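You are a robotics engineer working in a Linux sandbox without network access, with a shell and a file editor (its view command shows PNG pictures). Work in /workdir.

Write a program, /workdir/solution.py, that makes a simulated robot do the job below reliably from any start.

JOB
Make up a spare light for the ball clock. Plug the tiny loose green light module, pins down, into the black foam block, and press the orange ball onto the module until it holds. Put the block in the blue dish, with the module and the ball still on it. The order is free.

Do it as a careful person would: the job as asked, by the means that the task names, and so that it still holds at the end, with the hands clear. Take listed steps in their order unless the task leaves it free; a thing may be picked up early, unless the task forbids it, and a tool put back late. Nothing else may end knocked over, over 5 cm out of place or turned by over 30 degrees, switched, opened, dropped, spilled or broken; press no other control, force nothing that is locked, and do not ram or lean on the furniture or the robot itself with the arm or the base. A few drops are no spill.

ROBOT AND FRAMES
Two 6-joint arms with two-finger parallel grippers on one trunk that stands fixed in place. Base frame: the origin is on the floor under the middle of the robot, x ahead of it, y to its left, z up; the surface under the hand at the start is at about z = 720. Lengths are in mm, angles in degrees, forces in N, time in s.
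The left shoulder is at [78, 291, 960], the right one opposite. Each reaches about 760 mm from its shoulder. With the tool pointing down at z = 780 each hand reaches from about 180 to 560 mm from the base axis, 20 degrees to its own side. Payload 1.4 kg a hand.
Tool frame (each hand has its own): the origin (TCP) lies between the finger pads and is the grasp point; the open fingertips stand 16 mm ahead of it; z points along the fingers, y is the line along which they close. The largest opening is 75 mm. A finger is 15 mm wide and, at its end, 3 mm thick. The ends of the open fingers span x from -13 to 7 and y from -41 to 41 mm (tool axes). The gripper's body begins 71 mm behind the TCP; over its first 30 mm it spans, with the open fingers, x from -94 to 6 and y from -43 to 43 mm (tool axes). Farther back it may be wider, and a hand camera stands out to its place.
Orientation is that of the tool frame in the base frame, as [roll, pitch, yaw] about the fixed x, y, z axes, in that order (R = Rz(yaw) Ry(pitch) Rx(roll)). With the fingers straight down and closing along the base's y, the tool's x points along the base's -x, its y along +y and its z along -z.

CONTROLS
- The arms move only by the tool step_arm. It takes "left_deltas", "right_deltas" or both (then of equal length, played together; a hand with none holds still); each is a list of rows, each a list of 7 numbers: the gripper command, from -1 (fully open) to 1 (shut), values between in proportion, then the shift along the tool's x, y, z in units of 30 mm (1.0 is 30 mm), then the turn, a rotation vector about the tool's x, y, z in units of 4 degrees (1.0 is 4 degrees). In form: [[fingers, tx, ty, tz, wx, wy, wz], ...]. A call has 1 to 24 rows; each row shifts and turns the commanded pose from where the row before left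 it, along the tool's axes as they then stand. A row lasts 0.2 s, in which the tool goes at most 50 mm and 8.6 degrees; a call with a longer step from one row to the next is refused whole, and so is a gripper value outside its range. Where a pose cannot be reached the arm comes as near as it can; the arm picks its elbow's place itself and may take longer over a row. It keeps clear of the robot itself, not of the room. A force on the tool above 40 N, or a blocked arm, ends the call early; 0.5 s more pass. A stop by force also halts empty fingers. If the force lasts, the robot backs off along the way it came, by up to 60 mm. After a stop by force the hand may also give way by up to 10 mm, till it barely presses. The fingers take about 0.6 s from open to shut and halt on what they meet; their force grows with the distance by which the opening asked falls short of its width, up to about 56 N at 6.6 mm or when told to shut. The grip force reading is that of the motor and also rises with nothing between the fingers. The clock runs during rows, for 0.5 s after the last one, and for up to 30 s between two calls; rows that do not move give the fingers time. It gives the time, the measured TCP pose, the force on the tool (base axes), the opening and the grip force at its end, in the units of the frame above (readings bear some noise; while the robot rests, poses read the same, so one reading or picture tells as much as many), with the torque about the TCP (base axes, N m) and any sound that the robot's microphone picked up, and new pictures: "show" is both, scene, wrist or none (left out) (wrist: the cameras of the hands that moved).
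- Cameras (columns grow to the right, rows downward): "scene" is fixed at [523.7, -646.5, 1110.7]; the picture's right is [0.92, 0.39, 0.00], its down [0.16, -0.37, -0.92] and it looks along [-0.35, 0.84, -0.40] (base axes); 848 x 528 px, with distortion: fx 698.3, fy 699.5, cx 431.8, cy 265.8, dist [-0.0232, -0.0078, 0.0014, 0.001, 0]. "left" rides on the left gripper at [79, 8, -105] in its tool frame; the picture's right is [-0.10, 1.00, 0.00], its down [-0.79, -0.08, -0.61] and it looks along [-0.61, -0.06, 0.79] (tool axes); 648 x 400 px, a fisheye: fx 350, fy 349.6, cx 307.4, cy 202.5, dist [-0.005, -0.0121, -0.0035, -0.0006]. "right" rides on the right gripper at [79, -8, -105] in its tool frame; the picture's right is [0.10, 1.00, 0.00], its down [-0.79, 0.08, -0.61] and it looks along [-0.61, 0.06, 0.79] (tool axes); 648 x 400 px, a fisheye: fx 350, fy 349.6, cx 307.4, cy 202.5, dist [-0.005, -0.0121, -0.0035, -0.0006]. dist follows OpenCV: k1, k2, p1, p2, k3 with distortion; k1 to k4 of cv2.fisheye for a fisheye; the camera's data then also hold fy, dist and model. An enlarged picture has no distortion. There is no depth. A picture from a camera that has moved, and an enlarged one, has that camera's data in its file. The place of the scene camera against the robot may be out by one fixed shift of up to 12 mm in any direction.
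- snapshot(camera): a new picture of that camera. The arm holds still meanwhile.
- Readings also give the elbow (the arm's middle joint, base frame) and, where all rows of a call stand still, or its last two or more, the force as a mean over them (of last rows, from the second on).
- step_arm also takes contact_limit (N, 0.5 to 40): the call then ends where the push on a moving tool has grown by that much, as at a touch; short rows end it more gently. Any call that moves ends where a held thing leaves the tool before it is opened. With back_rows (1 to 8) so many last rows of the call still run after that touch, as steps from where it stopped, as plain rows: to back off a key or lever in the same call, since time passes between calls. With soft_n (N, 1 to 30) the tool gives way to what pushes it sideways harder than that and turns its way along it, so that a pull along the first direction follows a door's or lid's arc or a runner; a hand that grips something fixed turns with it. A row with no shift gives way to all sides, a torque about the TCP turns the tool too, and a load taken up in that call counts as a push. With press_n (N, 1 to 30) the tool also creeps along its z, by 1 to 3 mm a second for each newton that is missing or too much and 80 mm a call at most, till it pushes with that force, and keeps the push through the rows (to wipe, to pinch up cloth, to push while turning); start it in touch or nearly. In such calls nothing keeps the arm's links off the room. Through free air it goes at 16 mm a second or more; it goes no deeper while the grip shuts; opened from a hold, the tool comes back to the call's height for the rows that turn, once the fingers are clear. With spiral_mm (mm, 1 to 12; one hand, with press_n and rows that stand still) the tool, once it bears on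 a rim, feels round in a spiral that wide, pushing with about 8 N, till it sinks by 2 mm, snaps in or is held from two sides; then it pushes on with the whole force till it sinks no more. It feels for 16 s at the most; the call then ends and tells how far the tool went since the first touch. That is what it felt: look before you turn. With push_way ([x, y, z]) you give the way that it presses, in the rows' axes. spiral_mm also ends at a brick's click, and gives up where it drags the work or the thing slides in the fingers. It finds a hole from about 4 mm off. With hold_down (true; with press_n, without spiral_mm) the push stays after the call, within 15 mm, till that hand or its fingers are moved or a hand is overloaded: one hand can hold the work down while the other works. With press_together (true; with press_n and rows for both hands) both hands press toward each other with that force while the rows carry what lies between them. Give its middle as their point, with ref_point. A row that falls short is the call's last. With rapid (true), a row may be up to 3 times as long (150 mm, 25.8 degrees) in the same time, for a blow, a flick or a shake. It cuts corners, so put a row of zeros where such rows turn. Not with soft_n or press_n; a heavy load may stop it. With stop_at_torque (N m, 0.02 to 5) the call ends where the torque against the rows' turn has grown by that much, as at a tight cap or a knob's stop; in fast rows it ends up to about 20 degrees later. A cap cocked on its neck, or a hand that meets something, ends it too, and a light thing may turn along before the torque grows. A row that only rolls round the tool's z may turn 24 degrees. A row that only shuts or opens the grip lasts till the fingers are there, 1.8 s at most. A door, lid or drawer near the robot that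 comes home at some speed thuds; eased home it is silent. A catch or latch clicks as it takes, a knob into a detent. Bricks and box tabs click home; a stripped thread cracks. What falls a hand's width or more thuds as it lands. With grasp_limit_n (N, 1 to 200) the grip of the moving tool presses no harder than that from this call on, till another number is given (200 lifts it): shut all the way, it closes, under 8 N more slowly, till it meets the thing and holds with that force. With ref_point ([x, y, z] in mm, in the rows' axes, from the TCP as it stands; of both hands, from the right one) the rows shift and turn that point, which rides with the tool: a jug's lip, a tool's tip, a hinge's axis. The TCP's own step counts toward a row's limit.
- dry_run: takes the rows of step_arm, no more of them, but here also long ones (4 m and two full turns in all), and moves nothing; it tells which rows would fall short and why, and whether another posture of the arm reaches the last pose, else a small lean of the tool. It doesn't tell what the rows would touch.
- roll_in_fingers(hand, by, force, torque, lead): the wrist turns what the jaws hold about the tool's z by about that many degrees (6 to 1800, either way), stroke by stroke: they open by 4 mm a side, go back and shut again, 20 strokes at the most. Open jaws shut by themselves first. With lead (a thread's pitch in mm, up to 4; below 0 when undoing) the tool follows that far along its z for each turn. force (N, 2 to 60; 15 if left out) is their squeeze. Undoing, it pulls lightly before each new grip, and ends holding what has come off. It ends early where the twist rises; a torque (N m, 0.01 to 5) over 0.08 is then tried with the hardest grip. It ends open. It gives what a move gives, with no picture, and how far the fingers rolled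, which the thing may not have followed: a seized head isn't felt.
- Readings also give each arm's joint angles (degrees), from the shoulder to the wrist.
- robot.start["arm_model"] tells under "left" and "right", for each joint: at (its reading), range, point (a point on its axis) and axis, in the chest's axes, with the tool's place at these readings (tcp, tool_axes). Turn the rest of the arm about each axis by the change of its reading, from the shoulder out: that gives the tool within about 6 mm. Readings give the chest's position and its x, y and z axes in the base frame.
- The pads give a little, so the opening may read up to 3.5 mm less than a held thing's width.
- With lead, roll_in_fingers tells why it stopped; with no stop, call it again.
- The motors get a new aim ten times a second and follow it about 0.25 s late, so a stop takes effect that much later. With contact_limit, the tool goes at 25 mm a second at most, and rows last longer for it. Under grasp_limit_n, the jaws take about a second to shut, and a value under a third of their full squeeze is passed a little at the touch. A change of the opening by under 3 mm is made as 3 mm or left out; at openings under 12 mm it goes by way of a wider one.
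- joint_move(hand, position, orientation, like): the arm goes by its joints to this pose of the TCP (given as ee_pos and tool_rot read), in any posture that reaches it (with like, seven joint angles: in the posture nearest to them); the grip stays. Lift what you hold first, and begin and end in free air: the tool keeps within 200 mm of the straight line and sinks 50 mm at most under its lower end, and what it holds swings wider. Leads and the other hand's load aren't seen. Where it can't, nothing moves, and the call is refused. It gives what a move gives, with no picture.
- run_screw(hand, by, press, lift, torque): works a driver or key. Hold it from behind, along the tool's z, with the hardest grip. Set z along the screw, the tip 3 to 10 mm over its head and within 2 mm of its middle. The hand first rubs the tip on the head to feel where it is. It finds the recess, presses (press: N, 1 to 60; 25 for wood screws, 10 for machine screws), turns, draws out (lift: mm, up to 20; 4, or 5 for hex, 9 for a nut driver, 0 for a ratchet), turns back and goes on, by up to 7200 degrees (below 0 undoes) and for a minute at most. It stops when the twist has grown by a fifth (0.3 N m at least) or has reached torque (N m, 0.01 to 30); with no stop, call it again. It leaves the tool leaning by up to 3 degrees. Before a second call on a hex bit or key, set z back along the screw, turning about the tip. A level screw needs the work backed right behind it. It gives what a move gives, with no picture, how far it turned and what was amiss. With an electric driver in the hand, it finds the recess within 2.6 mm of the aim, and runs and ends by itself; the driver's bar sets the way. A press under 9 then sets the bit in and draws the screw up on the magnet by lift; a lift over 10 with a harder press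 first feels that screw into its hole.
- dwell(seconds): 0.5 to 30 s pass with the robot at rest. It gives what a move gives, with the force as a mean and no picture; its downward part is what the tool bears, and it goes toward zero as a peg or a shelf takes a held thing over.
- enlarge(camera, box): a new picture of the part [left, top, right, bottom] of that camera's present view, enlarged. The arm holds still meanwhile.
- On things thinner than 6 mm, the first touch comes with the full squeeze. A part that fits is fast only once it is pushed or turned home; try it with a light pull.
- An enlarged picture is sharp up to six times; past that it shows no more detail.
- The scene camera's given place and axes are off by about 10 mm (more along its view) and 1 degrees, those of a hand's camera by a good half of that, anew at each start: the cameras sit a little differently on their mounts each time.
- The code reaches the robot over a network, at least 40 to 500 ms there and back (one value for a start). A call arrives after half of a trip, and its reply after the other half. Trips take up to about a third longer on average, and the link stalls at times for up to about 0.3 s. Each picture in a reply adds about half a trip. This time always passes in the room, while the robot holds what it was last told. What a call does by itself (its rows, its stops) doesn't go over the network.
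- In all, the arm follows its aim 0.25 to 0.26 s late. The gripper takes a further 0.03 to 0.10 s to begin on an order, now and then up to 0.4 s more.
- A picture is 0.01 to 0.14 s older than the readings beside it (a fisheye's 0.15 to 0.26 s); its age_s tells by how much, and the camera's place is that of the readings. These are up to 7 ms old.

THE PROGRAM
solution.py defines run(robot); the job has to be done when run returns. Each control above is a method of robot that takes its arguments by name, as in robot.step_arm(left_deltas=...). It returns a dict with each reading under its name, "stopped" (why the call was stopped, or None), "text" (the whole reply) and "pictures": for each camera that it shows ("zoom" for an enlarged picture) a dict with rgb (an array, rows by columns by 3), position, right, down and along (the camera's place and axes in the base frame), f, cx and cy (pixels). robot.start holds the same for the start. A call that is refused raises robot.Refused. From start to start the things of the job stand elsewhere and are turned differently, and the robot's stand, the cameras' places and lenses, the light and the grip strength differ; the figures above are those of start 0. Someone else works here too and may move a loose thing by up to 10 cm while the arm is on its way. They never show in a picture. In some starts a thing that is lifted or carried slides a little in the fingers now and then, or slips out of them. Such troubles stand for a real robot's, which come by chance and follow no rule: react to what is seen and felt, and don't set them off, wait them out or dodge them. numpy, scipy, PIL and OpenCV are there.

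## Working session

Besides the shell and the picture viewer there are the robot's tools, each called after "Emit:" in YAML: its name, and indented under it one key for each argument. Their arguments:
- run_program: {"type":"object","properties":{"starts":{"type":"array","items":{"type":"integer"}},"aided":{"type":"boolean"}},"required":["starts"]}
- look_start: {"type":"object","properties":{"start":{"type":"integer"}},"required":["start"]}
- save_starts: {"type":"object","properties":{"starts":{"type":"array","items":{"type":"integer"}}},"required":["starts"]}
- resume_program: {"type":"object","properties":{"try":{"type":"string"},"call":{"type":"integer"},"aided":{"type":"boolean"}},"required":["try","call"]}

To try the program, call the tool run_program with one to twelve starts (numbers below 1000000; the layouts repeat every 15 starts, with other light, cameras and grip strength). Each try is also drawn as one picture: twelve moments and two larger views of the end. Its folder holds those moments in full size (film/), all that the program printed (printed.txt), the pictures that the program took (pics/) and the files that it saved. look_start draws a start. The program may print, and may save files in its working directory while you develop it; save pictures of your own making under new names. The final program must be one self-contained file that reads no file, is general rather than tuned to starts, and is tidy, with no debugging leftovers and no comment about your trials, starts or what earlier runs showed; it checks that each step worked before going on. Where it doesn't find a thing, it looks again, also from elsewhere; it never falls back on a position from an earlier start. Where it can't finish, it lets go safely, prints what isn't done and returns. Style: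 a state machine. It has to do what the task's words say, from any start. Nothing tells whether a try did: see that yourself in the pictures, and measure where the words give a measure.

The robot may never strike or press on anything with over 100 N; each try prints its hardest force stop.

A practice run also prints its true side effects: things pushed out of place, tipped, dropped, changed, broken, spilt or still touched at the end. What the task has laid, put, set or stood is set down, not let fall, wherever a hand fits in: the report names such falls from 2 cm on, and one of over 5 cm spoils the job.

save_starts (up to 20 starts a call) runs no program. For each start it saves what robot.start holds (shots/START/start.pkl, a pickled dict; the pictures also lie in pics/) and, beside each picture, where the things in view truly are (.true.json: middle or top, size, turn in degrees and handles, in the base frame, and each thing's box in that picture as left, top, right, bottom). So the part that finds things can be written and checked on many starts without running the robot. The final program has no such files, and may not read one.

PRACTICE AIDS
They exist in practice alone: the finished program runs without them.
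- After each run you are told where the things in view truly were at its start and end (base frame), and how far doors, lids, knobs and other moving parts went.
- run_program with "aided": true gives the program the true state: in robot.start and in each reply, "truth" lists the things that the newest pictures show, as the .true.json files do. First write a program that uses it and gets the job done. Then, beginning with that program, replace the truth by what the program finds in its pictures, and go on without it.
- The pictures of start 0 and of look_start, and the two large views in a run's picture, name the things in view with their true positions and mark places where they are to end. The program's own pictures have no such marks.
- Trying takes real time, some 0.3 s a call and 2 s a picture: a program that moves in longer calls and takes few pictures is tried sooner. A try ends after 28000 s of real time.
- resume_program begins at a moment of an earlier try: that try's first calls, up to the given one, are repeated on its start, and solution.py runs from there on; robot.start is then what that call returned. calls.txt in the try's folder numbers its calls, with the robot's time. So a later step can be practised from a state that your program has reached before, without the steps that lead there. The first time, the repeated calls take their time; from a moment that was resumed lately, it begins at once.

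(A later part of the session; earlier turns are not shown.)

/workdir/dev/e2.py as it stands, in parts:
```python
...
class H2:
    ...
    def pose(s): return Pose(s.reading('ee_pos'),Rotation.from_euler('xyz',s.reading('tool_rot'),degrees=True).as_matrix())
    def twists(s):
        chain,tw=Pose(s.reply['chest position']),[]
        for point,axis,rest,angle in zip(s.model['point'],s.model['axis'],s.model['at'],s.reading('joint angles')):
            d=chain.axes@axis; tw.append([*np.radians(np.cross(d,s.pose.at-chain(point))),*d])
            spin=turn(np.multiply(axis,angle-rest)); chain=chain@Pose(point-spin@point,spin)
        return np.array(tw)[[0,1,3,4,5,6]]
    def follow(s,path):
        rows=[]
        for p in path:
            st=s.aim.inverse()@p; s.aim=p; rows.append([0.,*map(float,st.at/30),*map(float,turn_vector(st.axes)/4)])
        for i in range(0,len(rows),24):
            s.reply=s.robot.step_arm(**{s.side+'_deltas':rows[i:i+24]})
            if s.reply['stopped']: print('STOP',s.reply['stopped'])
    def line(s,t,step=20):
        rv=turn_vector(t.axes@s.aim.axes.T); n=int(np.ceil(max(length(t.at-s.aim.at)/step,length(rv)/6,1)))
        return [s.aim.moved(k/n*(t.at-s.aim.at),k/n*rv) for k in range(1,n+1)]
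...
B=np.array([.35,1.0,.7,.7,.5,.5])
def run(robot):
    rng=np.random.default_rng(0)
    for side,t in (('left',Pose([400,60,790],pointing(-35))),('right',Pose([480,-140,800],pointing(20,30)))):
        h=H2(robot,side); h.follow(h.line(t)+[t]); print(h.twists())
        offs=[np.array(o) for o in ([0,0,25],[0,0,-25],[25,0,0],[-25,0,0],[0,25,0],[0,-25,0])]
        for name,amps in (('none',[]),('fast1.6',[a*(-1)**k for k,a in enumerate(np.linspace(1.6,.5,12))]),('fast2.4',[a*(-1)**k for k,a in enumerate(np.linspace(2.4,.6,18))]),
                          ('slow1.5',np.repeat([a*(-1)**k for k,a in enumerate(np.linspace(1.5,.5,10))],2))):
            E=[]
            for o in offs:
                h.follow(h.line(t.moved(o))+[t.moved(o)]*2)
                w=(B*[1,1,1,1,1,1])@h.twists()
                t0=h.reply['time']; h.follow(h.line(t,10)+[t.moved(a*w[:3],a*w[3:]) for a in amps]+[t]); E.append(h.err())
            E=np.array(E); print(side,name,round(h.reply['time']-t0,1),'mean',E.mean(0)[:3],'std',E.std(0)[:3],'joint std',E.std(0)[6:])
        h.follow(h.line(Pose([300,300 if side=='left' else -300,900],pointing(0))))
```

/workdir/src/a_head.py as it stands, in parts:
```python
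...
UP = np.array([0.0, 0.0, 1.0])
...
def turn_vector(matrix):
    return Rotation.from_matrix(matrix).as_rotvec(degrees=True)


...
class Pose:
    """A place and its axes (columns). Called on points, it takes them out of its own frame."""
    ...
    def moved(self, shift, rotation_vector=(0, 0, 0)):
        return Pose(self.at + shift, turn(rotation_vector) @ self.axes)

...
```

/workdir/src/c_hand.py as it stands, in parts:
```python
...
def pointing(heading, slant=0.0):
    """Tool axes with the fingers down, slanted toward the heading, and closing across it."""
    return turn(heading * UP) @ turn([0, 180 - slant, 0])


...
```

Emit:
run_program:
  starts: [0,7]
  aided: true

```text
start 0: the program crashed; ended at 52 s after 27 calls; force stops 0; side effects: none; picture: runs/008_start0/film.png
truly, at the start (base frame, mm): black foam block middle [396.0, 63.0, 724.0], turned -21.0 degrees; light module from the foam block middle [271.0, 194.0, 724.0], turned 134.0 degrees; blue dish middle [351.0, -160.0, 731.0], turned -145.0 degrees; ping pong ball middle [480.0, -40.0, 740.0], turned -90.0 degrees; tester contact slider middle [497.0, 279.0, 745.0], slid to -0.0 (shut 0.0, open 12.0); cell tester middle [515.0, 310.0, 733.0], turned -90.0 degrees; green carrier board middle [545.0, -355.0, 757.0], turned -86.0 degrees; sleeve offcut middle [622.0, -240.0, 757.0], turned -98.0 degrees; offcut tin middle [635.0, -245.0, 761.0], turned -84.0 degrees; alkaline cell middle [468.0, 440.0, 729.0], turned -90.0 degrees; alkaline cell middle [488.0, 440.0, 729.0], turned -90.0 degrees; small cell tray middle [500.0, 440.0, 726.0], turned -90.0 degrees; rechargeable cell middle [508.0, 440.0, 729.0], turned -90.0 degrees; rechargeable cell middle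 [528.0, 440.0, 729.0], turned -90.0 degrees
truly, at the end (base frame, mm): black foam block middle [396.0, 63.0, 724.0], turned -21.0 degrees; light module from the foam block middle [271.0, 194.0, 724.0], turned 134.0 degrees; blue dish middle [351.0, -160.0, 731.0], turned -145.0 degrees; ping pong ball middle [480.0, -40.0, 740.0], turned -90.0 degrees; tester contact slider middle [497.0, 279.0, 745.0], slid to -0.0 (shut 0.0, open 12.0); cell tester middle [515.0, 310.0, 733.0], turned -90.0 degrees; yellow jumper wire middle [701.0, -6.0, 749.0]; blue jumper wire middle [702.0, -9.0, 753.0]; white jumper wire middle [705.0, -13.0, 756.0]; ping pong ball middle [742.0, -39.0, 755.0], turned -104.0 degrees; ping pong ball middle [753.0, 8.0, 755.0], turned -104.0 degrees; red timekeeper module middle [732.0, -71.0, 734.0], turned -104.0 degrees; ping pong ball middle [765.0, 58.0, 755.0], turned -104.0 degrees; clock breadboard middle [765.0, -4.0, 726.0], turned -104.0 degrees; green carrier board middle [545.0, -355.0, 757.0], turned -86.0 degrees; sleeve offcut middle [622.0, -240.0, 757.0], turned -98.0 degrees
truly, parts that move: tester contact slider slides from 0 (shut) to 12 (open) mm: -0 at the start, -0 to -0 on the way, -0 at the end
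[[-4.17 -5.94 -0.    0.    0.   -1.  ]
 [-2.36  1.65 -6.91  0.57  0.82  0.  ]
 [-4.77  3.34 -3.36  0.57  0.82 -0.  ]
 [-3.45  2.41  0.73  0.57  0.82  0.  ]
 [ 1.67  2.38 -0.01  0.82 -0.57  0.01]
 [-0.44 -0.63  0.   -0.01  0.01  1.  ]]
left none 1.4 mean [-0.75  0.6  -0.7 ] std [2.21 1.59 5.77] joint std [0.13 0.97 0.49 0.32 0.04 0.27]
left fast1.6 3.8 mean [-1.22  0.88 -1.17] std [1.22 0.63 1.33] joint std [0.05 0.14 0.29 0.11 0.05 0.09]
Traceback (most recent call last):
  File "solution.py", line 513, in run
    t0=h.reply['time']; h.follow(h.line(t,10)+[t.moved(a*w[:3],a*w[3:]) for a in amps]+[t]); E.append(h.err())
                        ~~~~~~~~^^^^^^^^^^^^^^^^^^^^^^^^^^^^^^^^^^^^^^^^^^^^^^^^^^^^^^^^^^^
  File "solution.py", line 493, in follow
    s.reply=s.robot.step_arm(**{s.side+'_deltas':rows[i:i+24]})
            ~~~~~~~~~~~~~~~~^^^^^^^^^^^^^^^^^^^^^^^^^^^^^^^^^^^
Refused: row 5 steps farther than a row can; nothing moved

start 7: the program crashed; ended at 52 s after 27 calls; force stops 0; side effects: none; picture: runs/008_start7/film.png
truly, at the start (base frame, mm): black foam block middle [410.0, -49.0, 724.0], turned 163.0 degrees; light module from the foam block middle [316.0, 189.0, 724.0], turned -94.0 degrees; blue dish middle [284.0, -76.0, 731.0], turned -145.0 degrees; ping pong ball middle [480.0, -40.0, 740.0], turned -90.0 degrees; tester contact slider middle [497.0, 279.0, 745.0], slid to -0.0 (shut 0.0, open 12.0); cell tester middle [515.0, 310.0, 733.0], turned -90.0 degrees; green carrier board middle [545.0, -355.0, 757.0], turned -86.0 degrees; offcut tin middle [635.0, -245.0, 761.0], turned -84.0 degrees; alkaline cell middle [468.0, 440.0, 729.0], turned -90.0 degrees; alkaline cell middle [488.0, 440.0, 729.0], turned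 -90.0 degrees
truly, at the end (base frame, mm): black foam block middle [410.0, -49.0, 724.0], turned 163.0 degrees; light module from the foam block middle [316.0, 189.0, 724.0], turned -94.0 degrees; blue dish middle [284.0, -76.0, 731.0], turned -145.0 degrees; ping pong ball middle [480.0, -40.0, 740.0], turned -90.0 degrees; tester contact slider middle [497.0, 279.0, 745.0], slid to -0.0 (shut 0.0, open 12.0); cell tester middle [515.0, 310.0, 733.0], turned -90.0 degrees; ping pong ball middle [753.0, 8.0, 755.0], turned -104.0 degrees; ping pong ball middle [742.0, -39.0, 755.0], turned -104.0 degrees; ping pong ball middle [765.0, 58.0, 755.0], turned -104.0 degrees; red timekeeper module middle [732.0, -71.0, 734.0], turned -104.0 degrees; clock breadboard middle [765.0, -4.0, 726.0], turned -104.0 degrees; alkaline cell middle [468.0, 440.0, 729.0], turned -90.0 degrees; alkaline cell middle [488.0, 440.0, 729.0], turned -90.0 degrees; small cell tray middle [500.0, 440.0, 726.0], turned -90.0 degrees; rechargeable cell middle [508.0, 440.0, 729.0], turned -90.0 degrees; rechargeable cell middle [528.0, 440.0, 729.0], turned -90.0 degrees
truly, parts that move: tester contact slider slides from 0 (shut) to 12 (open) mm: -0 at the start, -0 to -0 on the way, -0 at the end
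[[-4.18 -5.93 -0.    0.    0.   -1.  ]
 [-2.38  1.68 -6.91  0.58  0.82  0.  ]
 [-4.77  3.36 -3.34  0.58  0.82 -0.  ]
 [-3.42  2.42  0.74  0.58  0.82 -0.  ]
 [ 1.67  2.36 -0.    0.82 -0.58  0.01]
 [-0.44 -0.62  0.   -0.    0.    1.  ]]
left none 1.3 mean [-0.67  0.83 -1.48] std [2.29 2.01 5.71] joint std [0.15 0.76 0.37 0.3  0.01 0.35]
left fast1.6 3.8 mean [-0.7   1.45 -0.95] std [1.24 1.22 0.76] joint std [0.09 0.19 0.42 0.18 0.07 0.15]
Traceback (most recent call last):
  File "solution.py", line 513, in run
    t0=h.reply['time']; h.follow(h.line(t,10)+[t.moved(a*w[:3],a*w[3:]) for a in amps]+[t]); E.append(h.err())
                        ~~~~~~~~^^^^^^^^^^^^^^^^^^^^^^^^^^^^^^^^^^^^^^^^^^^^^^^^^^^^^^^^^^^
  File "solution.py", line 493, in follow
    s.reply=s.robot.step_arm(**{s.side+'_deltas':rows[i:i+24]})
            ~~~~~~~~~~~~~~~~^^^^^^^^^^^^^^^^^^^^^^^^^^^^^^^^^^^
Refused: row 5 steps farther than a row can; nothing moved
```

View /workdir/dev/a.png

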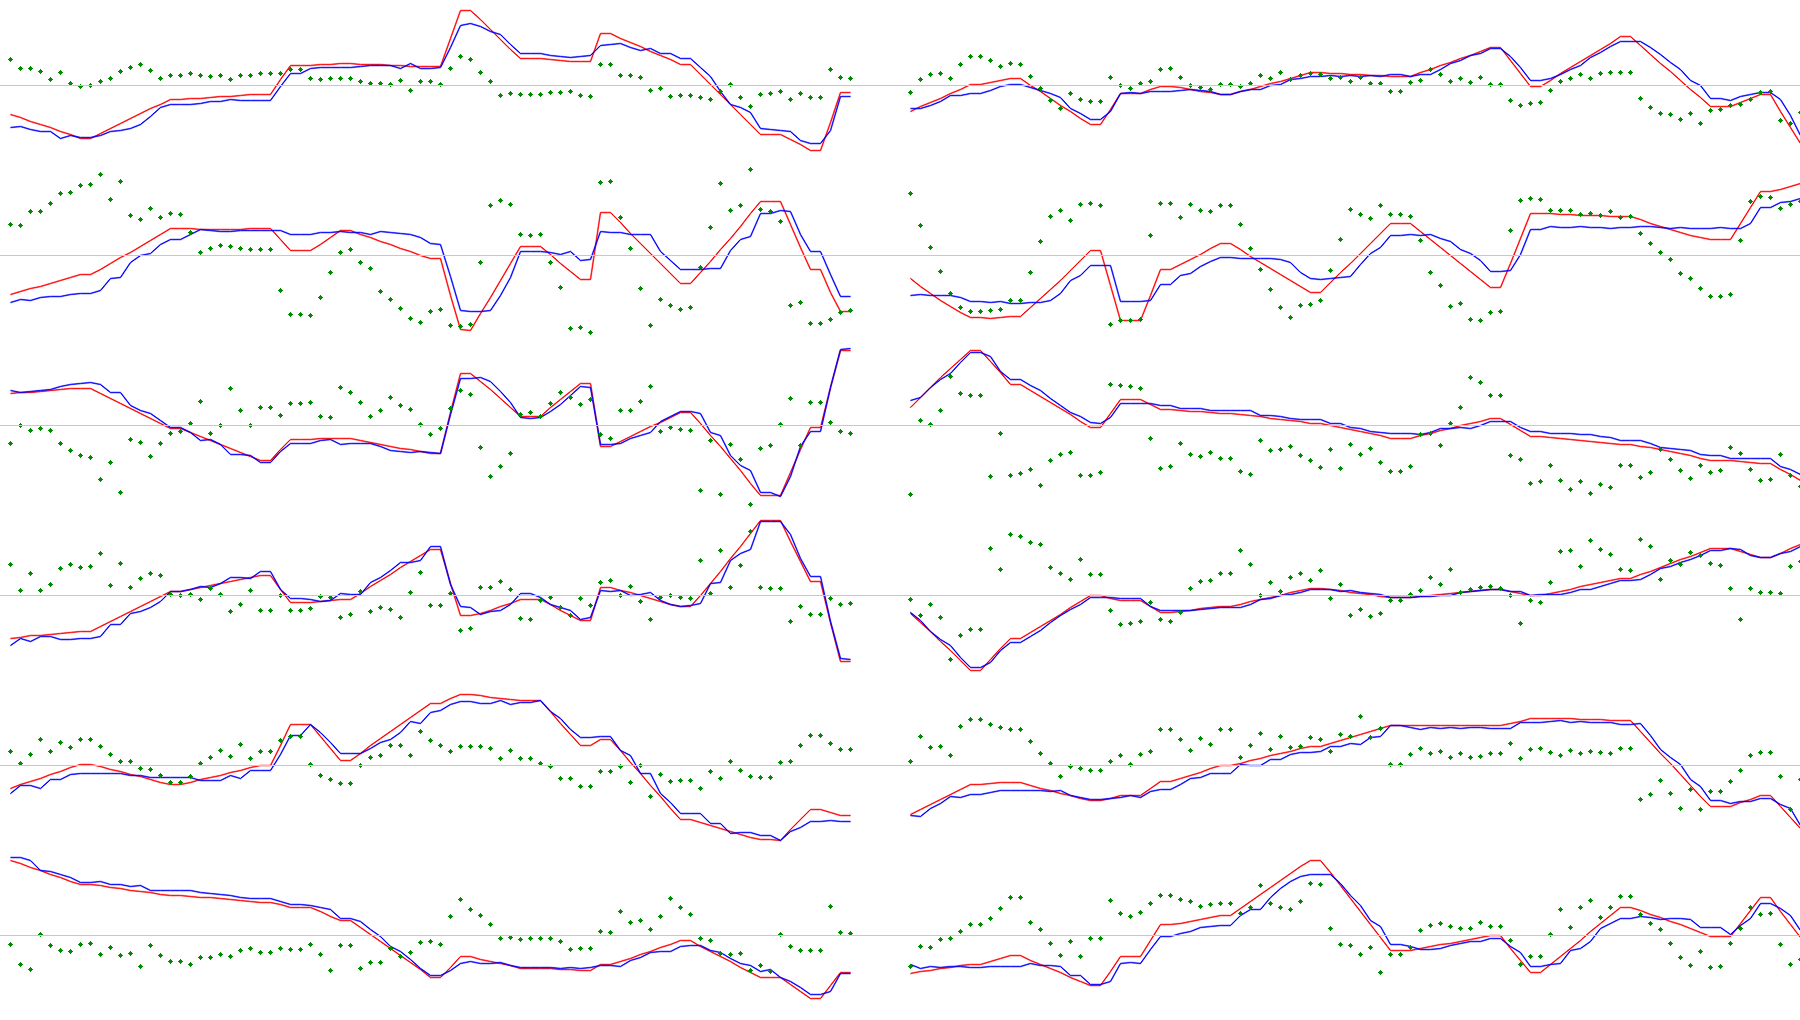

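```bash
cd /workdir && python - <<'EOF'
s=open('dev/e2.py').read()
s=s[:s.index('def run(robot):')]+'''
def run(robot):
    rng=np.random.default_rng(0)
    for side,t0 in (('left',Pose([330,60,760],pointing(-35))),('right',Pose([380,-10,780],pointing(40,30)))):
        h=H2(robot,side); h.follow(h.line(t0)+[t0])
        def dither(t):
            w=(B*[1,-1,1,1,-1,1])@h.twists()
            return [t.moved(a*w[:3],a*w[3:]) for a in [a*(-1)**k for k,a in enumerate(np.linspace(2.0,.4,10))]]+[t]
        def stroke(t):
            w=np.array([1.2,0,1.8,-1.8,-1.2,1.2])@h.twists()
            return [t.moved(15*UP),t.moved(w[:3]+22*UP,w[3:]),t.moved(w[:3]+22*UP,w[3:]),t.moved(22*UP),t.moved(14*UP),t.moved(7*UP),t,t]
        def slow(t):
            return stroke(t)[:4]+[t.moved(z*UP) for z in (14,9,6,4,2,0,0)]
        def plain(t):
            return [t.moved(z*UP) for z in (22,22,14,7,0,0)]
        for f in (dither,stroke,slow,plain):
            E=[]
            for k in range(5):
                t=t0.moved(rng.normal(size=3)*[6,6,2]); a=t; e=[]
                for i in range(4):
                    h.follow(f(a)); d=t.at-h.pose.at; e.append(d); a=a.moved(d,turn_vector(t.axes@h.pose.axes.T))
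                E.append(e)
            E=np.array(E); print(side,f.__name__,'first mean',E[:,0].mean(0),'std',E[:,0].std(0),'then rms',*np.sqrt((E[:,1:]**2).mean(0)))
        h.follow(h.line(Pose([300,300 if side=='left' else -300,900],pointing(0))))
'''
open('dev/e2.py','w').write(s)
EOF
cat src/a_head.py src/b_vision.py src/c_hand.py dev/e2.py > solution.py
```

```text
(no output)
```

Emit:
run_program:
  starts: [0]
  aided: true

```text
start 0: the program ran to its end; ended at 394 s after 164 calls; force stops 0; side effects: none; picture: runs/009_start0/film.png
truly, at the start (base frame, mm): black foam block middle [396.0, 63.0, 724.0], turned -21.0 degrees; light module from the foam block middle [271.0, 194.0, 724.0], turned 134.0 degrees; blue dish middle [351.0, -160.0, 731.0], turned -145.0 degrees; ping pong ball middle [480.0, -40.0, 740.0], turned -90.0 degrees; tester contact slider middle [497.0, 279.0, 745.0], slid to -0.0 (shut 0.0, open 12.0); cell tester middle [515.0, 310.0, 733.0], turned -90.0 degrees; green carrier board middle [545.0, -355.0, 757.0], turned -86.0 degrees; sleeve offcut middle [622.0, -240.0, 757.0], turned -98.0 degrees; offcut tin middle [635.0, -245.0, 761.0], turned -84.0 degrees; alkaline cell middle [468.0, 440.0, 729.0], turned -90.0 degrees; alkaline cell middle [488.0, 440.0, 729.0], turned -90.0 degrees; small cell tray middle [500.0, 440.0, 726.0], turned -90.0 degrees; rechargeable cell middle [508.0, 440.0, 729.0], turned -90.0 degrees; rechargeable cell middle [528.0, 440.0, 729.0], turned -90.0 degrees
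truly, at the end (base frame, mm): black foam block middle [396.0, 63.0, 724.0], turned -21.0 degrees; light module from the foam block middle [271.0, 194.0, 724.0], turned 134.0 degrees; blue dish middle [351.0, -160.0, 731.0], turned -145.0 degrees; tester contact slider middle [497.0, 279.0, 745.0], slid to -0.0 (shut 0.0, open 12.0); cell tester middle [515.0, 310.0, 733.0], turned -90.0 degrees; alkaline cell middle [468.0, 440.0, 729.0], turned -90.0 degrees; alkaline cell middle [488.0, 440.0, 729.0], turned -90.0 degrees; green carrier board middle [545.0, -355.0, 757.0], turned -86.0 degrees; small cell tray middle [500.0, 440.0, 726.0], turned -90.0 degrees; rechargeable cell middle [508.0, 440.0, 729.0], turned -90.0 degrees; rechargeable cell middle [528.0, 440.0, 729.0], turned -90.0 degrees; ping pong ball middle [480.0, -40.0, 740.0], turned -90.0 degrees; sleeve offcut middle [622.0, -240.0, 757.0], turned -98.0 degrees; sponge middle [500.0, 555.0, 736.0]; soldering iron middle [641.0, -465.0, 787.0], turned 0.0 degrees; offcut tin middle [635.0, -245.0, 761.0], turned -84.0 degrees
truly, parts that move: tester contact slider slides from 0 (shut) to 12 (open) mm: -0 at the start, -0 to -0 on the way, -0 at the end
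left dither first mean [ 0.35 -0.6   1.28] std [0.64 0.32 0.4 ] then rms [1.13 0.94 1.  ] [1.16 0.63 1.62] [0.41 1.02 1.36]
left stroke first mean [-0.41  2.32 -3.63] std [0.91 0.26 0.43] then rms [1.83 1.07 0.93] [1.15 0.72 1.44] [0.9  1.36 1.1 ]
left slow first mean [-0.44  1.16 -3.74] std [0.33 0.75 0.31] then rms [0.89 0.69 0.9 ] [0.68 0.91 0.38] [0.95 0.93 0.66]
left plain first mean [-2.04 -0.32 -3.5 ] std [0.96 0.61 0.71] then rms [0.51 0.96 1.08] [1.05 0.81 1.02] [1.29 1.02 0.85]
right dither first mean [0.56 0.22 0.75] std [0.63 0.43 0.41] then rms [0.73 0.63 1.09] [0.93 0.7  0.63] [0.84 1.35 1.02]
right stroke first mean [ 0.43 -3.65 -4.66] std [0.71 0.77 1.06] then rms [0.98 0.49 1.17] [0.82 0.84 0.99] [1.13 0.65 1.38]
right slow first mean [-0.35 -1.8  -5.75] std [0.44 1.51 0.6 ] then rms [1.08 0.73 0.92] [1.1  1.03 1.1 ] [1.44 1.14 1.05]
right plain first mean [-2.28  0.98 -6.23] std [0.31 0.77 0.41] then rms [0.25 0.93 0.89] [0.7  0.99 1.56] [0.38 0.57 1.26]
```

```bash
cd /workdir && sed -n 1,135p runs/006_start0/printed.txt | cut -c1-150
```

```text
      TRUE black foam b [396.0, 63.0, 724.0] -21.0 0 [720.0, 728.0]
      TRUE light module [271.0, 194.0, 724.0] 134.0 0 [720.0, 728.0]
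      TRUE blue dish [351.0, -160.0, 731.0] -145.0 0 [720.0, 742.0]
      TRUE ping pong ba [480.0, -40.0, 740.0] -90.0 0 [720.0, 760.0]
 r t2.4 d[  -9.9 -172.1  -60.9] at[ 300.5 -300.8  900.2] F[ 2.3  1.7 -0.2] w75.0 g0.0   
 l t4.6 d[   7.2   19.9 -157.9] at[294.1 183.4 835.7] F[ 1.4 -2.4  2.1] w38.1 g0.0   
True [  75.9    4.  -107.8]
 l t6.5 d[-24.3  11.  -68.6] at[267.5 189.8 767.2] F[0.3 0.4 1.5] w38.1 g0.0   
   fit1 light module sup 1.00 at [267.9 189.7 722.1] yaw 136.7 tilt 0.9
 l t8.3 d[  0.4   0.1 -24.3] at[266.9 190.3 743.1] F[ 0.5 -0.1  2.4] w38.1 g0.0   
   fit2 light module sup 1.00 at [267.6 190.  721.8] yaw 136.9 tilt 0.1
in tool [-0.66, 0.15, 21.31] rot [-179.7    0.6    0.2]
 l t10.0 d[0. 0. 0.] at[266.1 190.7 743. ] F[-0.4  1.3  2. ] w29.1 g0.1   
 l t11.0 d[ 1.5 -0.7 -5.4] at[265.5 191.3 737.3] F[-2.4  1.6  1.7] w29.1 g0.1   
 l t11.9 d[ 2.1 -1.3  0.3] at[267.  190.6 737.1] F[-1.8  0.7  0.8] w29.1 g0.0   
 l t12.9 d[ 0.6 -0.6  0.5] at[269.1 189.  737.4] F[-2.4  1.5  0.8] w29.1 g0.1   
 l t13.9 d[-1.5  1.   0.2] at[269.3 189.  737.5] F[-0.5 -0.8  1. ] w29.1 g0.0   
 l t14.9 d[-1.7  1.   0.1] at[266.9 190.1 737. ] F[ 2.5 -1.2 -0.9] w29.1 g0.1   
 l t15.8 d[ 0.7 -0.1  0.6] at[267.  190.4 736.9] F[ 1.4 -0.2  0.2] w29.1 g0.0   
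 l t16.8 d[ 0.6 -0.4  0.7] at[266.9 190.6 737. ] F[ 0.8 -0.3 -0.9] w29.1 g0.1   
 l t17.8 d[ 0.7 -0.6  0.6] at[266.3 191.  737.4] F[-1.   0.  -1.3] w29.1 g0.0   
 l t18.8 d[ 0. -0. -2.] at[267.1 190.2 737.2] F[-1.6  0.2  1.3] w29.1 g0.1   
   fit3 light module sup 1.00 at [267.7 190.4 721.7] yaw 137.0 tilt 0.1
in tool [-0.36, 0.61, 15.47] rot [179.9  -0.1   0.2]
 l t20.0 d[ 0. -0. -2.] at[267.9 189.6 735.9] F[-1.3  1.7  1.5] w29.1 g0.0   
   fit4 light module sup 1.00 at [267.7 190.3 722.1] yaw 137.0 tilt 0.1
in tool [0.66, 0.41, 13.82] rot [179.9  -0.1  -0. ]
 l t21.2 d[ 0.  0. -2.] at[268.1 189.6 735.4] F[-1.1  0.9  5.4] w29.1 g0.2   
   fit5 light module sup 1.00 at [267.8 190.4 721.9] yaw 137.0 tilt 0.1
in tool [0.74, 0.39, 13.51] rot [179.9  -0.1  -0. ]
 l t22.4 d[-0.  0. -2.] at[267.8 189.3 735.2] F[-2.   1.7  6. ] w29.1 g0.1   
   fit6 light module sup 1.00 at [267.5 190.  721.5] yaw 137.0 tilt 0.2
in tool [0.67, 0.35, 13.7] rot [179.9  -0.1   0.1]
 l t23.6 d[0. 0. 3.] at[267.6 189.2 735.5] F[-1.3  2.3  3.2] w29.1 g0.0   
 l t25.8 d[0. 0. 0.] at[267.8 189.2 735.5] F[-2.   1.3  2. ] w19.4 g12.8 {'grasp_limit_n': 15}  
   fit7 light module sup 1.00 at [267.2 189.8 721.7] yaw 136.9 tilt 0.0
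in tool [0.85, 0.02, 13.76] rot [179.9  -0.1   0.1]
 l t27.4 d[ 0.3 -0.1 25. ] at[265.1 191.2 755.2] F[ 0.9 -1.4 -1.6] w19.4 g12.8   
      TRUE light module [268.0, 195.0, 743.0] 134.0 1 [739.0, 747.0]
   fit8 light module sup 0.96 at [264.3 191.9 741.6] yaw 136.9 tilt 0.6
in tool [0.91, 0.06, 13.58] rot [179.9  -0.    0.2]
 l t31.2 d[ 169.9 -135.6   13.3] at[428.4  41.9 772.5] F[ 1.4 -1.2  0.2] w19.4 g12.3   
      TRUE light module [432.0, 48.0, 758.0] 142.0 1 [754.0, 763.0]
   fit9 foam block sup 1.00 at [391.6  54.5 727.9] yaw 162.1 tilt 1.0
 l t33.1 d[-38.3   6.5 -16.2] at[389.5  55.6 746.2] F[ 5.  -4.1 -2.4] w19.4 g12.8   
      TRUE light module [391.0, 61.0, 732.0] 159.0 1 [728.0, 737.0]
 l t34.1 d[ 2.6 -0.5  8.9] at[392.1  54.3 754. ] F[ 4.6 -3.9 -2. ] w19.4 g12.6   
      TRUE light module [393.0, 60.0, 740.0] 159.0 0 [736.0, 744.0]
 l t35.0 d[0.1 0.6 1.1] at[392.1  55.9 754.4] F[ 3.7 -2.8 -2.2] w19.4 g12.2   
      TRUE light module [394.0, 61.0, 740.0] 159.0 0 [736.0, 744.0]
 l t36.0 d[ 0.1 -1.   0.7] at[392.   55.6 754.8] F[ 2.1 -1.9 -1.8] w19.4 g12.8   
      TRUE light module [394.0, 61.0, 741.0] 159.0 1 [737.0, 745.0]
 l t37.0 d[ 0.2 -0.7  0.3] at[392.8  54.9 756.6] F[ 0.7 -1.8 -1.1] w19.4 g12.9   
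      TRUE light module [395.0, 61.0, 743.0] 159.0 1 [738.0, 747.0]
 l t38.0 d[-0.6  0.  -1.5] at[393.1  54.4 756.4] F[ 3.5 -2.3 -1.4] w19.4 g12.6   
      TRUE light module [395.0, 60.0, 742.0] 159.0 1 [738.0, 747.0]
 l t39.0 d[-0.9  0.5 -1.3] at[392.7  54.9 755.3] F[ 3.1 -2.8 -1.1] w19.4 g12.8   
      TRUE light module [395.0, 61.0, 741.0] 159.0 1 [737.0, 745.0]
   fit10 light module sup 1.00 at [391.7  55.2 741.9] yaw 162.0 tilt 0.2
   fit11 foam block sup 0.89 at [393.9  57.2 728.1] yaw 162.2 tilt 0.1
module on foam [1.5, 2.58, 13.82] rot [ 0.2 -0.  -0.1] tool [1.08, 0.01, 13.36] rot [-180.    -0.1    0.2]
 l t40.2 d[ 2.1  2.  -7.4] at[394.2  54.5 755.6] F[-3.2  2.3  0.7] w19.4 g12.4   
      TRUE light module [396.0, 60.0, 742.0] 159.0 1 [738.0, 746.0]
 l t41.2 d[ 0.6  2.4 -7.7] at[396.8  55.8 749.2] F[-2.9  2.4  0.9] w19.4 g12.2   
      TRUE light module [399.0, 61.0, 736.0] 159.0 1 [732.0, 740.0]
 l t42.2 d[-2.   1.1 -1.3] at[395.8  56.4 747.6] F[-0.9  0.5  1.2] w19.4 g12.1   
      TRUE light module [398.0, 62.0, 734.0] 159.0 1 [730.0, 739.0]
 l t43.1 d[-1.   0.5  0.3] at[394.6  57.5 746.2] F[-0.4  0.6  1.2] w19.4 g12.5   
      TRUE light module [396.0, 63.0, 733.0] 159.0 1 [729.0, 737.0]
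 l t44.1 d[ 0.2 -0.6  1.7] at[393.4  58.  746.5] F[-3.1  2.   0.9] w19.4 g11.8   
      TRUE light module [395.0, 64.0, 733.0] 159.0 0 [729.0, 737.0]
 l t45.1 d[ 1.4 -1.1  1.4] at[396.4  56.  749.2] F[-4.5  2.4  0.7] w19.4 g12.1   
      TRUE light module [399.0, 61.0, 736.0] 159.0 1 [732.0, 740.0]
 l t46.0 d[-1.6  0.9 -1.3] at[396.4  56.  748.7] F[ 0.7 -1.1  1.6] w19.4 g13.0   
      TRUE light module [398.0, 61.0, 735.0] 159.0 1 [731.0, 739.0]
 l t47.0 d[-1.6  0.9 -0.8] at[392.7  58.3 745.4] F[ 2.2 -2.   0.5] w19.4 g12.5   {'heard': 'snap'}
      TRUE light module [395.0, 64.0, 732.0] 159.0 0 [728.0, 736.0]
   fit12 light module sup 1.00 at [391.5  58.7 732.2] yaw 162.1 tilt 0.8
   fit13 foam block sup 1.00 at [394.   57.5 727.2] yaw 162.2 tilt 0.8
module on foam [2.87, -0.45, 4.92] rot [ 0.   0.1 -0.2] tool [1.12, 0.03, 13.25] rot [180.    0.1  -0.2]
 l t48.2 d[ 0. -0. -2.] at[392.8  58.  745.2] F[ 2.2 -1.4  1. ] w19.4 g12.5   
      TRUE black foam b [395.0, 63.0, 724.0] -21.0 0 [720.0, 728.0]
   fit14 light module sup 1.00 at [391.6  58.4 732. ] yaw 162.1 tilt 0.6
   fit15 foam block sup 1.00 at [393.4  57.6 727.1] yaw 162.3 tilt 1.1
module on foam [2.01, -0.24, 4.79] rot [ 0.   0.4 -0.2] tool [1.12, 0.04, 13.26] rot [180.    0.1  -0.2]
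 l t49.5 d[ 0. -0. -2.] at[393.   57.9 745. ] F[-0.6  1.   1.9] w19.4 g12.1   
      TRUE black foam b [395.0, 64.0, 724.0] -21.0 0 [720.0, 728.0]
   fit16 light module sup 1.00 at [391.9  58.3 731.8] yaw 162.0 tilt 0.6
   fit17 foam block sup 1.00 at [392.8  58.  727. ] yaw 162.3 tilt 1.1
module on foam [1.13, -0.01, 4.77] rot [ 0.   0.5 -0.2] tool [1.12, 0.04, 13.21] rot [179.9   0.1  -0.2]
 l t50.7 d[-0.  0. -2.] at[393.2  58.1 744.8] F[ 0.8 -1.2  2.4] w19.4 g12.4   
   fit18 light module sup 1.00 at [392.1  58.5 731.4] yaw 162.1 tilt 0.5
   fit19 foam block sup 1.00 at [393.1  58.2 726.7] yaw 162.3 tilt 1.1
module on foam [1.13, -0.02, 4.77] rot [ 0.1  0.6 -0.2] tool [1.07, 0.02, 13.36] rot [180.    0.   -0.1]
 l t51.9 d[ 0. -0. -2.] at[393.1  58.2 744.3] F[-2.9  1.3  4.9] w19.4 g12.5   
   fit20 light module sup 1.00 at [391.9  58.6 731.1] yaw 162.0 tilt 0.6
   fit21 foam block sup 1.00 at [393.   58.3 726.3] yaw 162.3 tilt 1.2
module on foam [1.17, -0.02, 4.81] rot [ 0.1  0.6 -0.3] tool [1.14, 0.05, 13.2] rot [180.    0.1  -0.2]
 l t53.5 d[0. 0. 0.] at[393.8  56.8 744.8] F[ 3.8 -2.9  2.9] w29.2 g0.0   
      TRUE black foam b [396.0, 66.0, 724.0] -21.0 0 [720.0, 728.0]
      TRUE light module [396.0, 66.0, 732.0] 159.0 0 [728.0, 736.0]
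 l t54.7 d[ 0.3 -0.2 20. ] at[389.5  59.6 749.3] F[ 3.8 -3.2 -2.4] w29.2 g0.0   
   fit22 light module sup 1.00 at [393.3  61.4 732.8] yaw 162.2 tilt 0.8
   fit23 foam block sup 0.94 at [394.4  61.  727.8] yaw 162.3 tilt 1.2
module on foam [1.26, -0.01, 4.97] rot [-0.2  0.5 -0.1] tool [-3.42, 2.82, 16.46] rot [179.6   0.4   0.8]
 l t57.5 d[0. 0. 0.] at[388.8  59.7 750.9] F[ 2.  -2.1 -0.5] w11.2 g0.1   
      TRUE black foam b [395.0, 64.0, 724.0] -21.0 0 [720.0, 728.0]
      TRUE light module [395.0, 64.0, 732.0] 159.0 0 [728.0, 736.0]
 l t58.5 d[4.5 1.7 4.9] at[392.3  61.  754.8] F[ 2.  -1.5 -1.2] w11.2 g0.1   
 l t59.5 d[1.  0.4 1. ] at[393.7  60.8 756.3] F[ 2.9 -3.3 -2.2] w11.2 g0.1   
 l t60.5 d[-0.4  0.6 -0.5] at[392.   62.2 756.7] F[-0.4  0.5 -0.8] w11.2 g0.0   
 l t61.4 d[ 1.3 -0.8 -0.9] at[394.3  60.8 756.2] F[ 2.  -2.1 -0.7] w11.2 g0.1   
 l t62.4 d[-1.   0.6 -0.4] at[393.6  61.6 756.2] F[-0.7 -0.2 -0.4] w11.2 g0.1   
 l t63.4 d[-0.3 -0.2 -0.4] at[393.7  61.5 756.2] F[ 0.9 -1.4 -1.2] w11.2 g0.0   
 l t64.4 d[-0.4 -0.1 -0.4] at[392.7  62.1 756.4] F[-1.4  0.7 -0.5] w11.2 g0.0   
 l t65.3 d[ 0.6 -0.7 -0.6] at[396.7  59.3 759.4] F[-2.4  1.7  0.5] w11.2 g0.1   
   fit24 light module sup 0.89 at [392.4  59.2 732.5] yaw 161.9 tilt 0.8
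   fit25 foam block sup 1.00 at [393.4  58.9 727.5] yaw 162.3 tilt 1.3
module on foam [1.16, 0.01, 4.94] rot [ 0.4  0.5 -0.4] tool [4.29, -1.37, 26.89] rot [-179.9   -0.4    2.1]
 l t66.6 d[-4.2 -0.1 -7.9] at[396.7  58.2 757.6] F[-0.5  1.1  1.8] w11.2 g0.0   
 l t67.5 d[-4.4  1.  -6. ] at[391.5  60.4 750.1] F[-3.7  2.7  1.5] w11.2 g0.0   
      TRUE black foam b [395.0, 65.0, 724.0] -21.0 0 [720.0, 728.0]
      TRUE light module [395.0, 65.0, 732.0] 159.0 0 [728.0, 736.0]
 l t68.5 d[ 0.9 -1.2  1.4] at[391.9  60.  750.1] F[ 3.9 -2.8  2.4] w11.2 g0.1   
 l t69.5 d[ 0.5 -0.8  1.4] at[391.6  59.9 750.1] F[ 0.3 -0.4  1.8] w11.2 g0.1   
 l t70.5 d[ 0.8 -0.7  1.4] at[391.6  60.  750.6] F[-0.2  0.5  0.9] w11.2 g0.0   
      TRUE black foam b [395.0, 64.0, 724.0] -21.0 0 [720.0, 728.0]
      TRUE light module [394.0, 64.0, 732.0] 159.0 0 [728.0, 736.0]
 l t71.5 d[ 0.8 -0.8  0.9] at[391.8  59.7 750.5] F[ 2.3 -0.6  1.3] w11.2 g0.0   
      TRUE black foam b [394.0, 64.0, 724.0] -21.0 0 [720.0, 728.0]
 l t72.4 d[ 0.6 -0.5  1. ] at[391.7  59.6 750.6] F[0.7 0.3 0.6] w11.2 g0.0   
 l t73.4 d[ 0.7 -0.4  0.9] at[391.7  59.1 751. ] F[-1.7  2.1 -0.4] w11.2 g0.1   
      TRUE black foam b [395.0, 64.0, 724.0] -21.0 0 [720.0, 728.0]
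      TRUE light module [395.0, 64.0, 732.0] 159.0 0 [728.0, 736.0]
 l t74.4 d[ 0. -0. -3.] at[392.7  58.7 750.7] F[-1.9  1.3  0.4] w11.2 g0.0   
```

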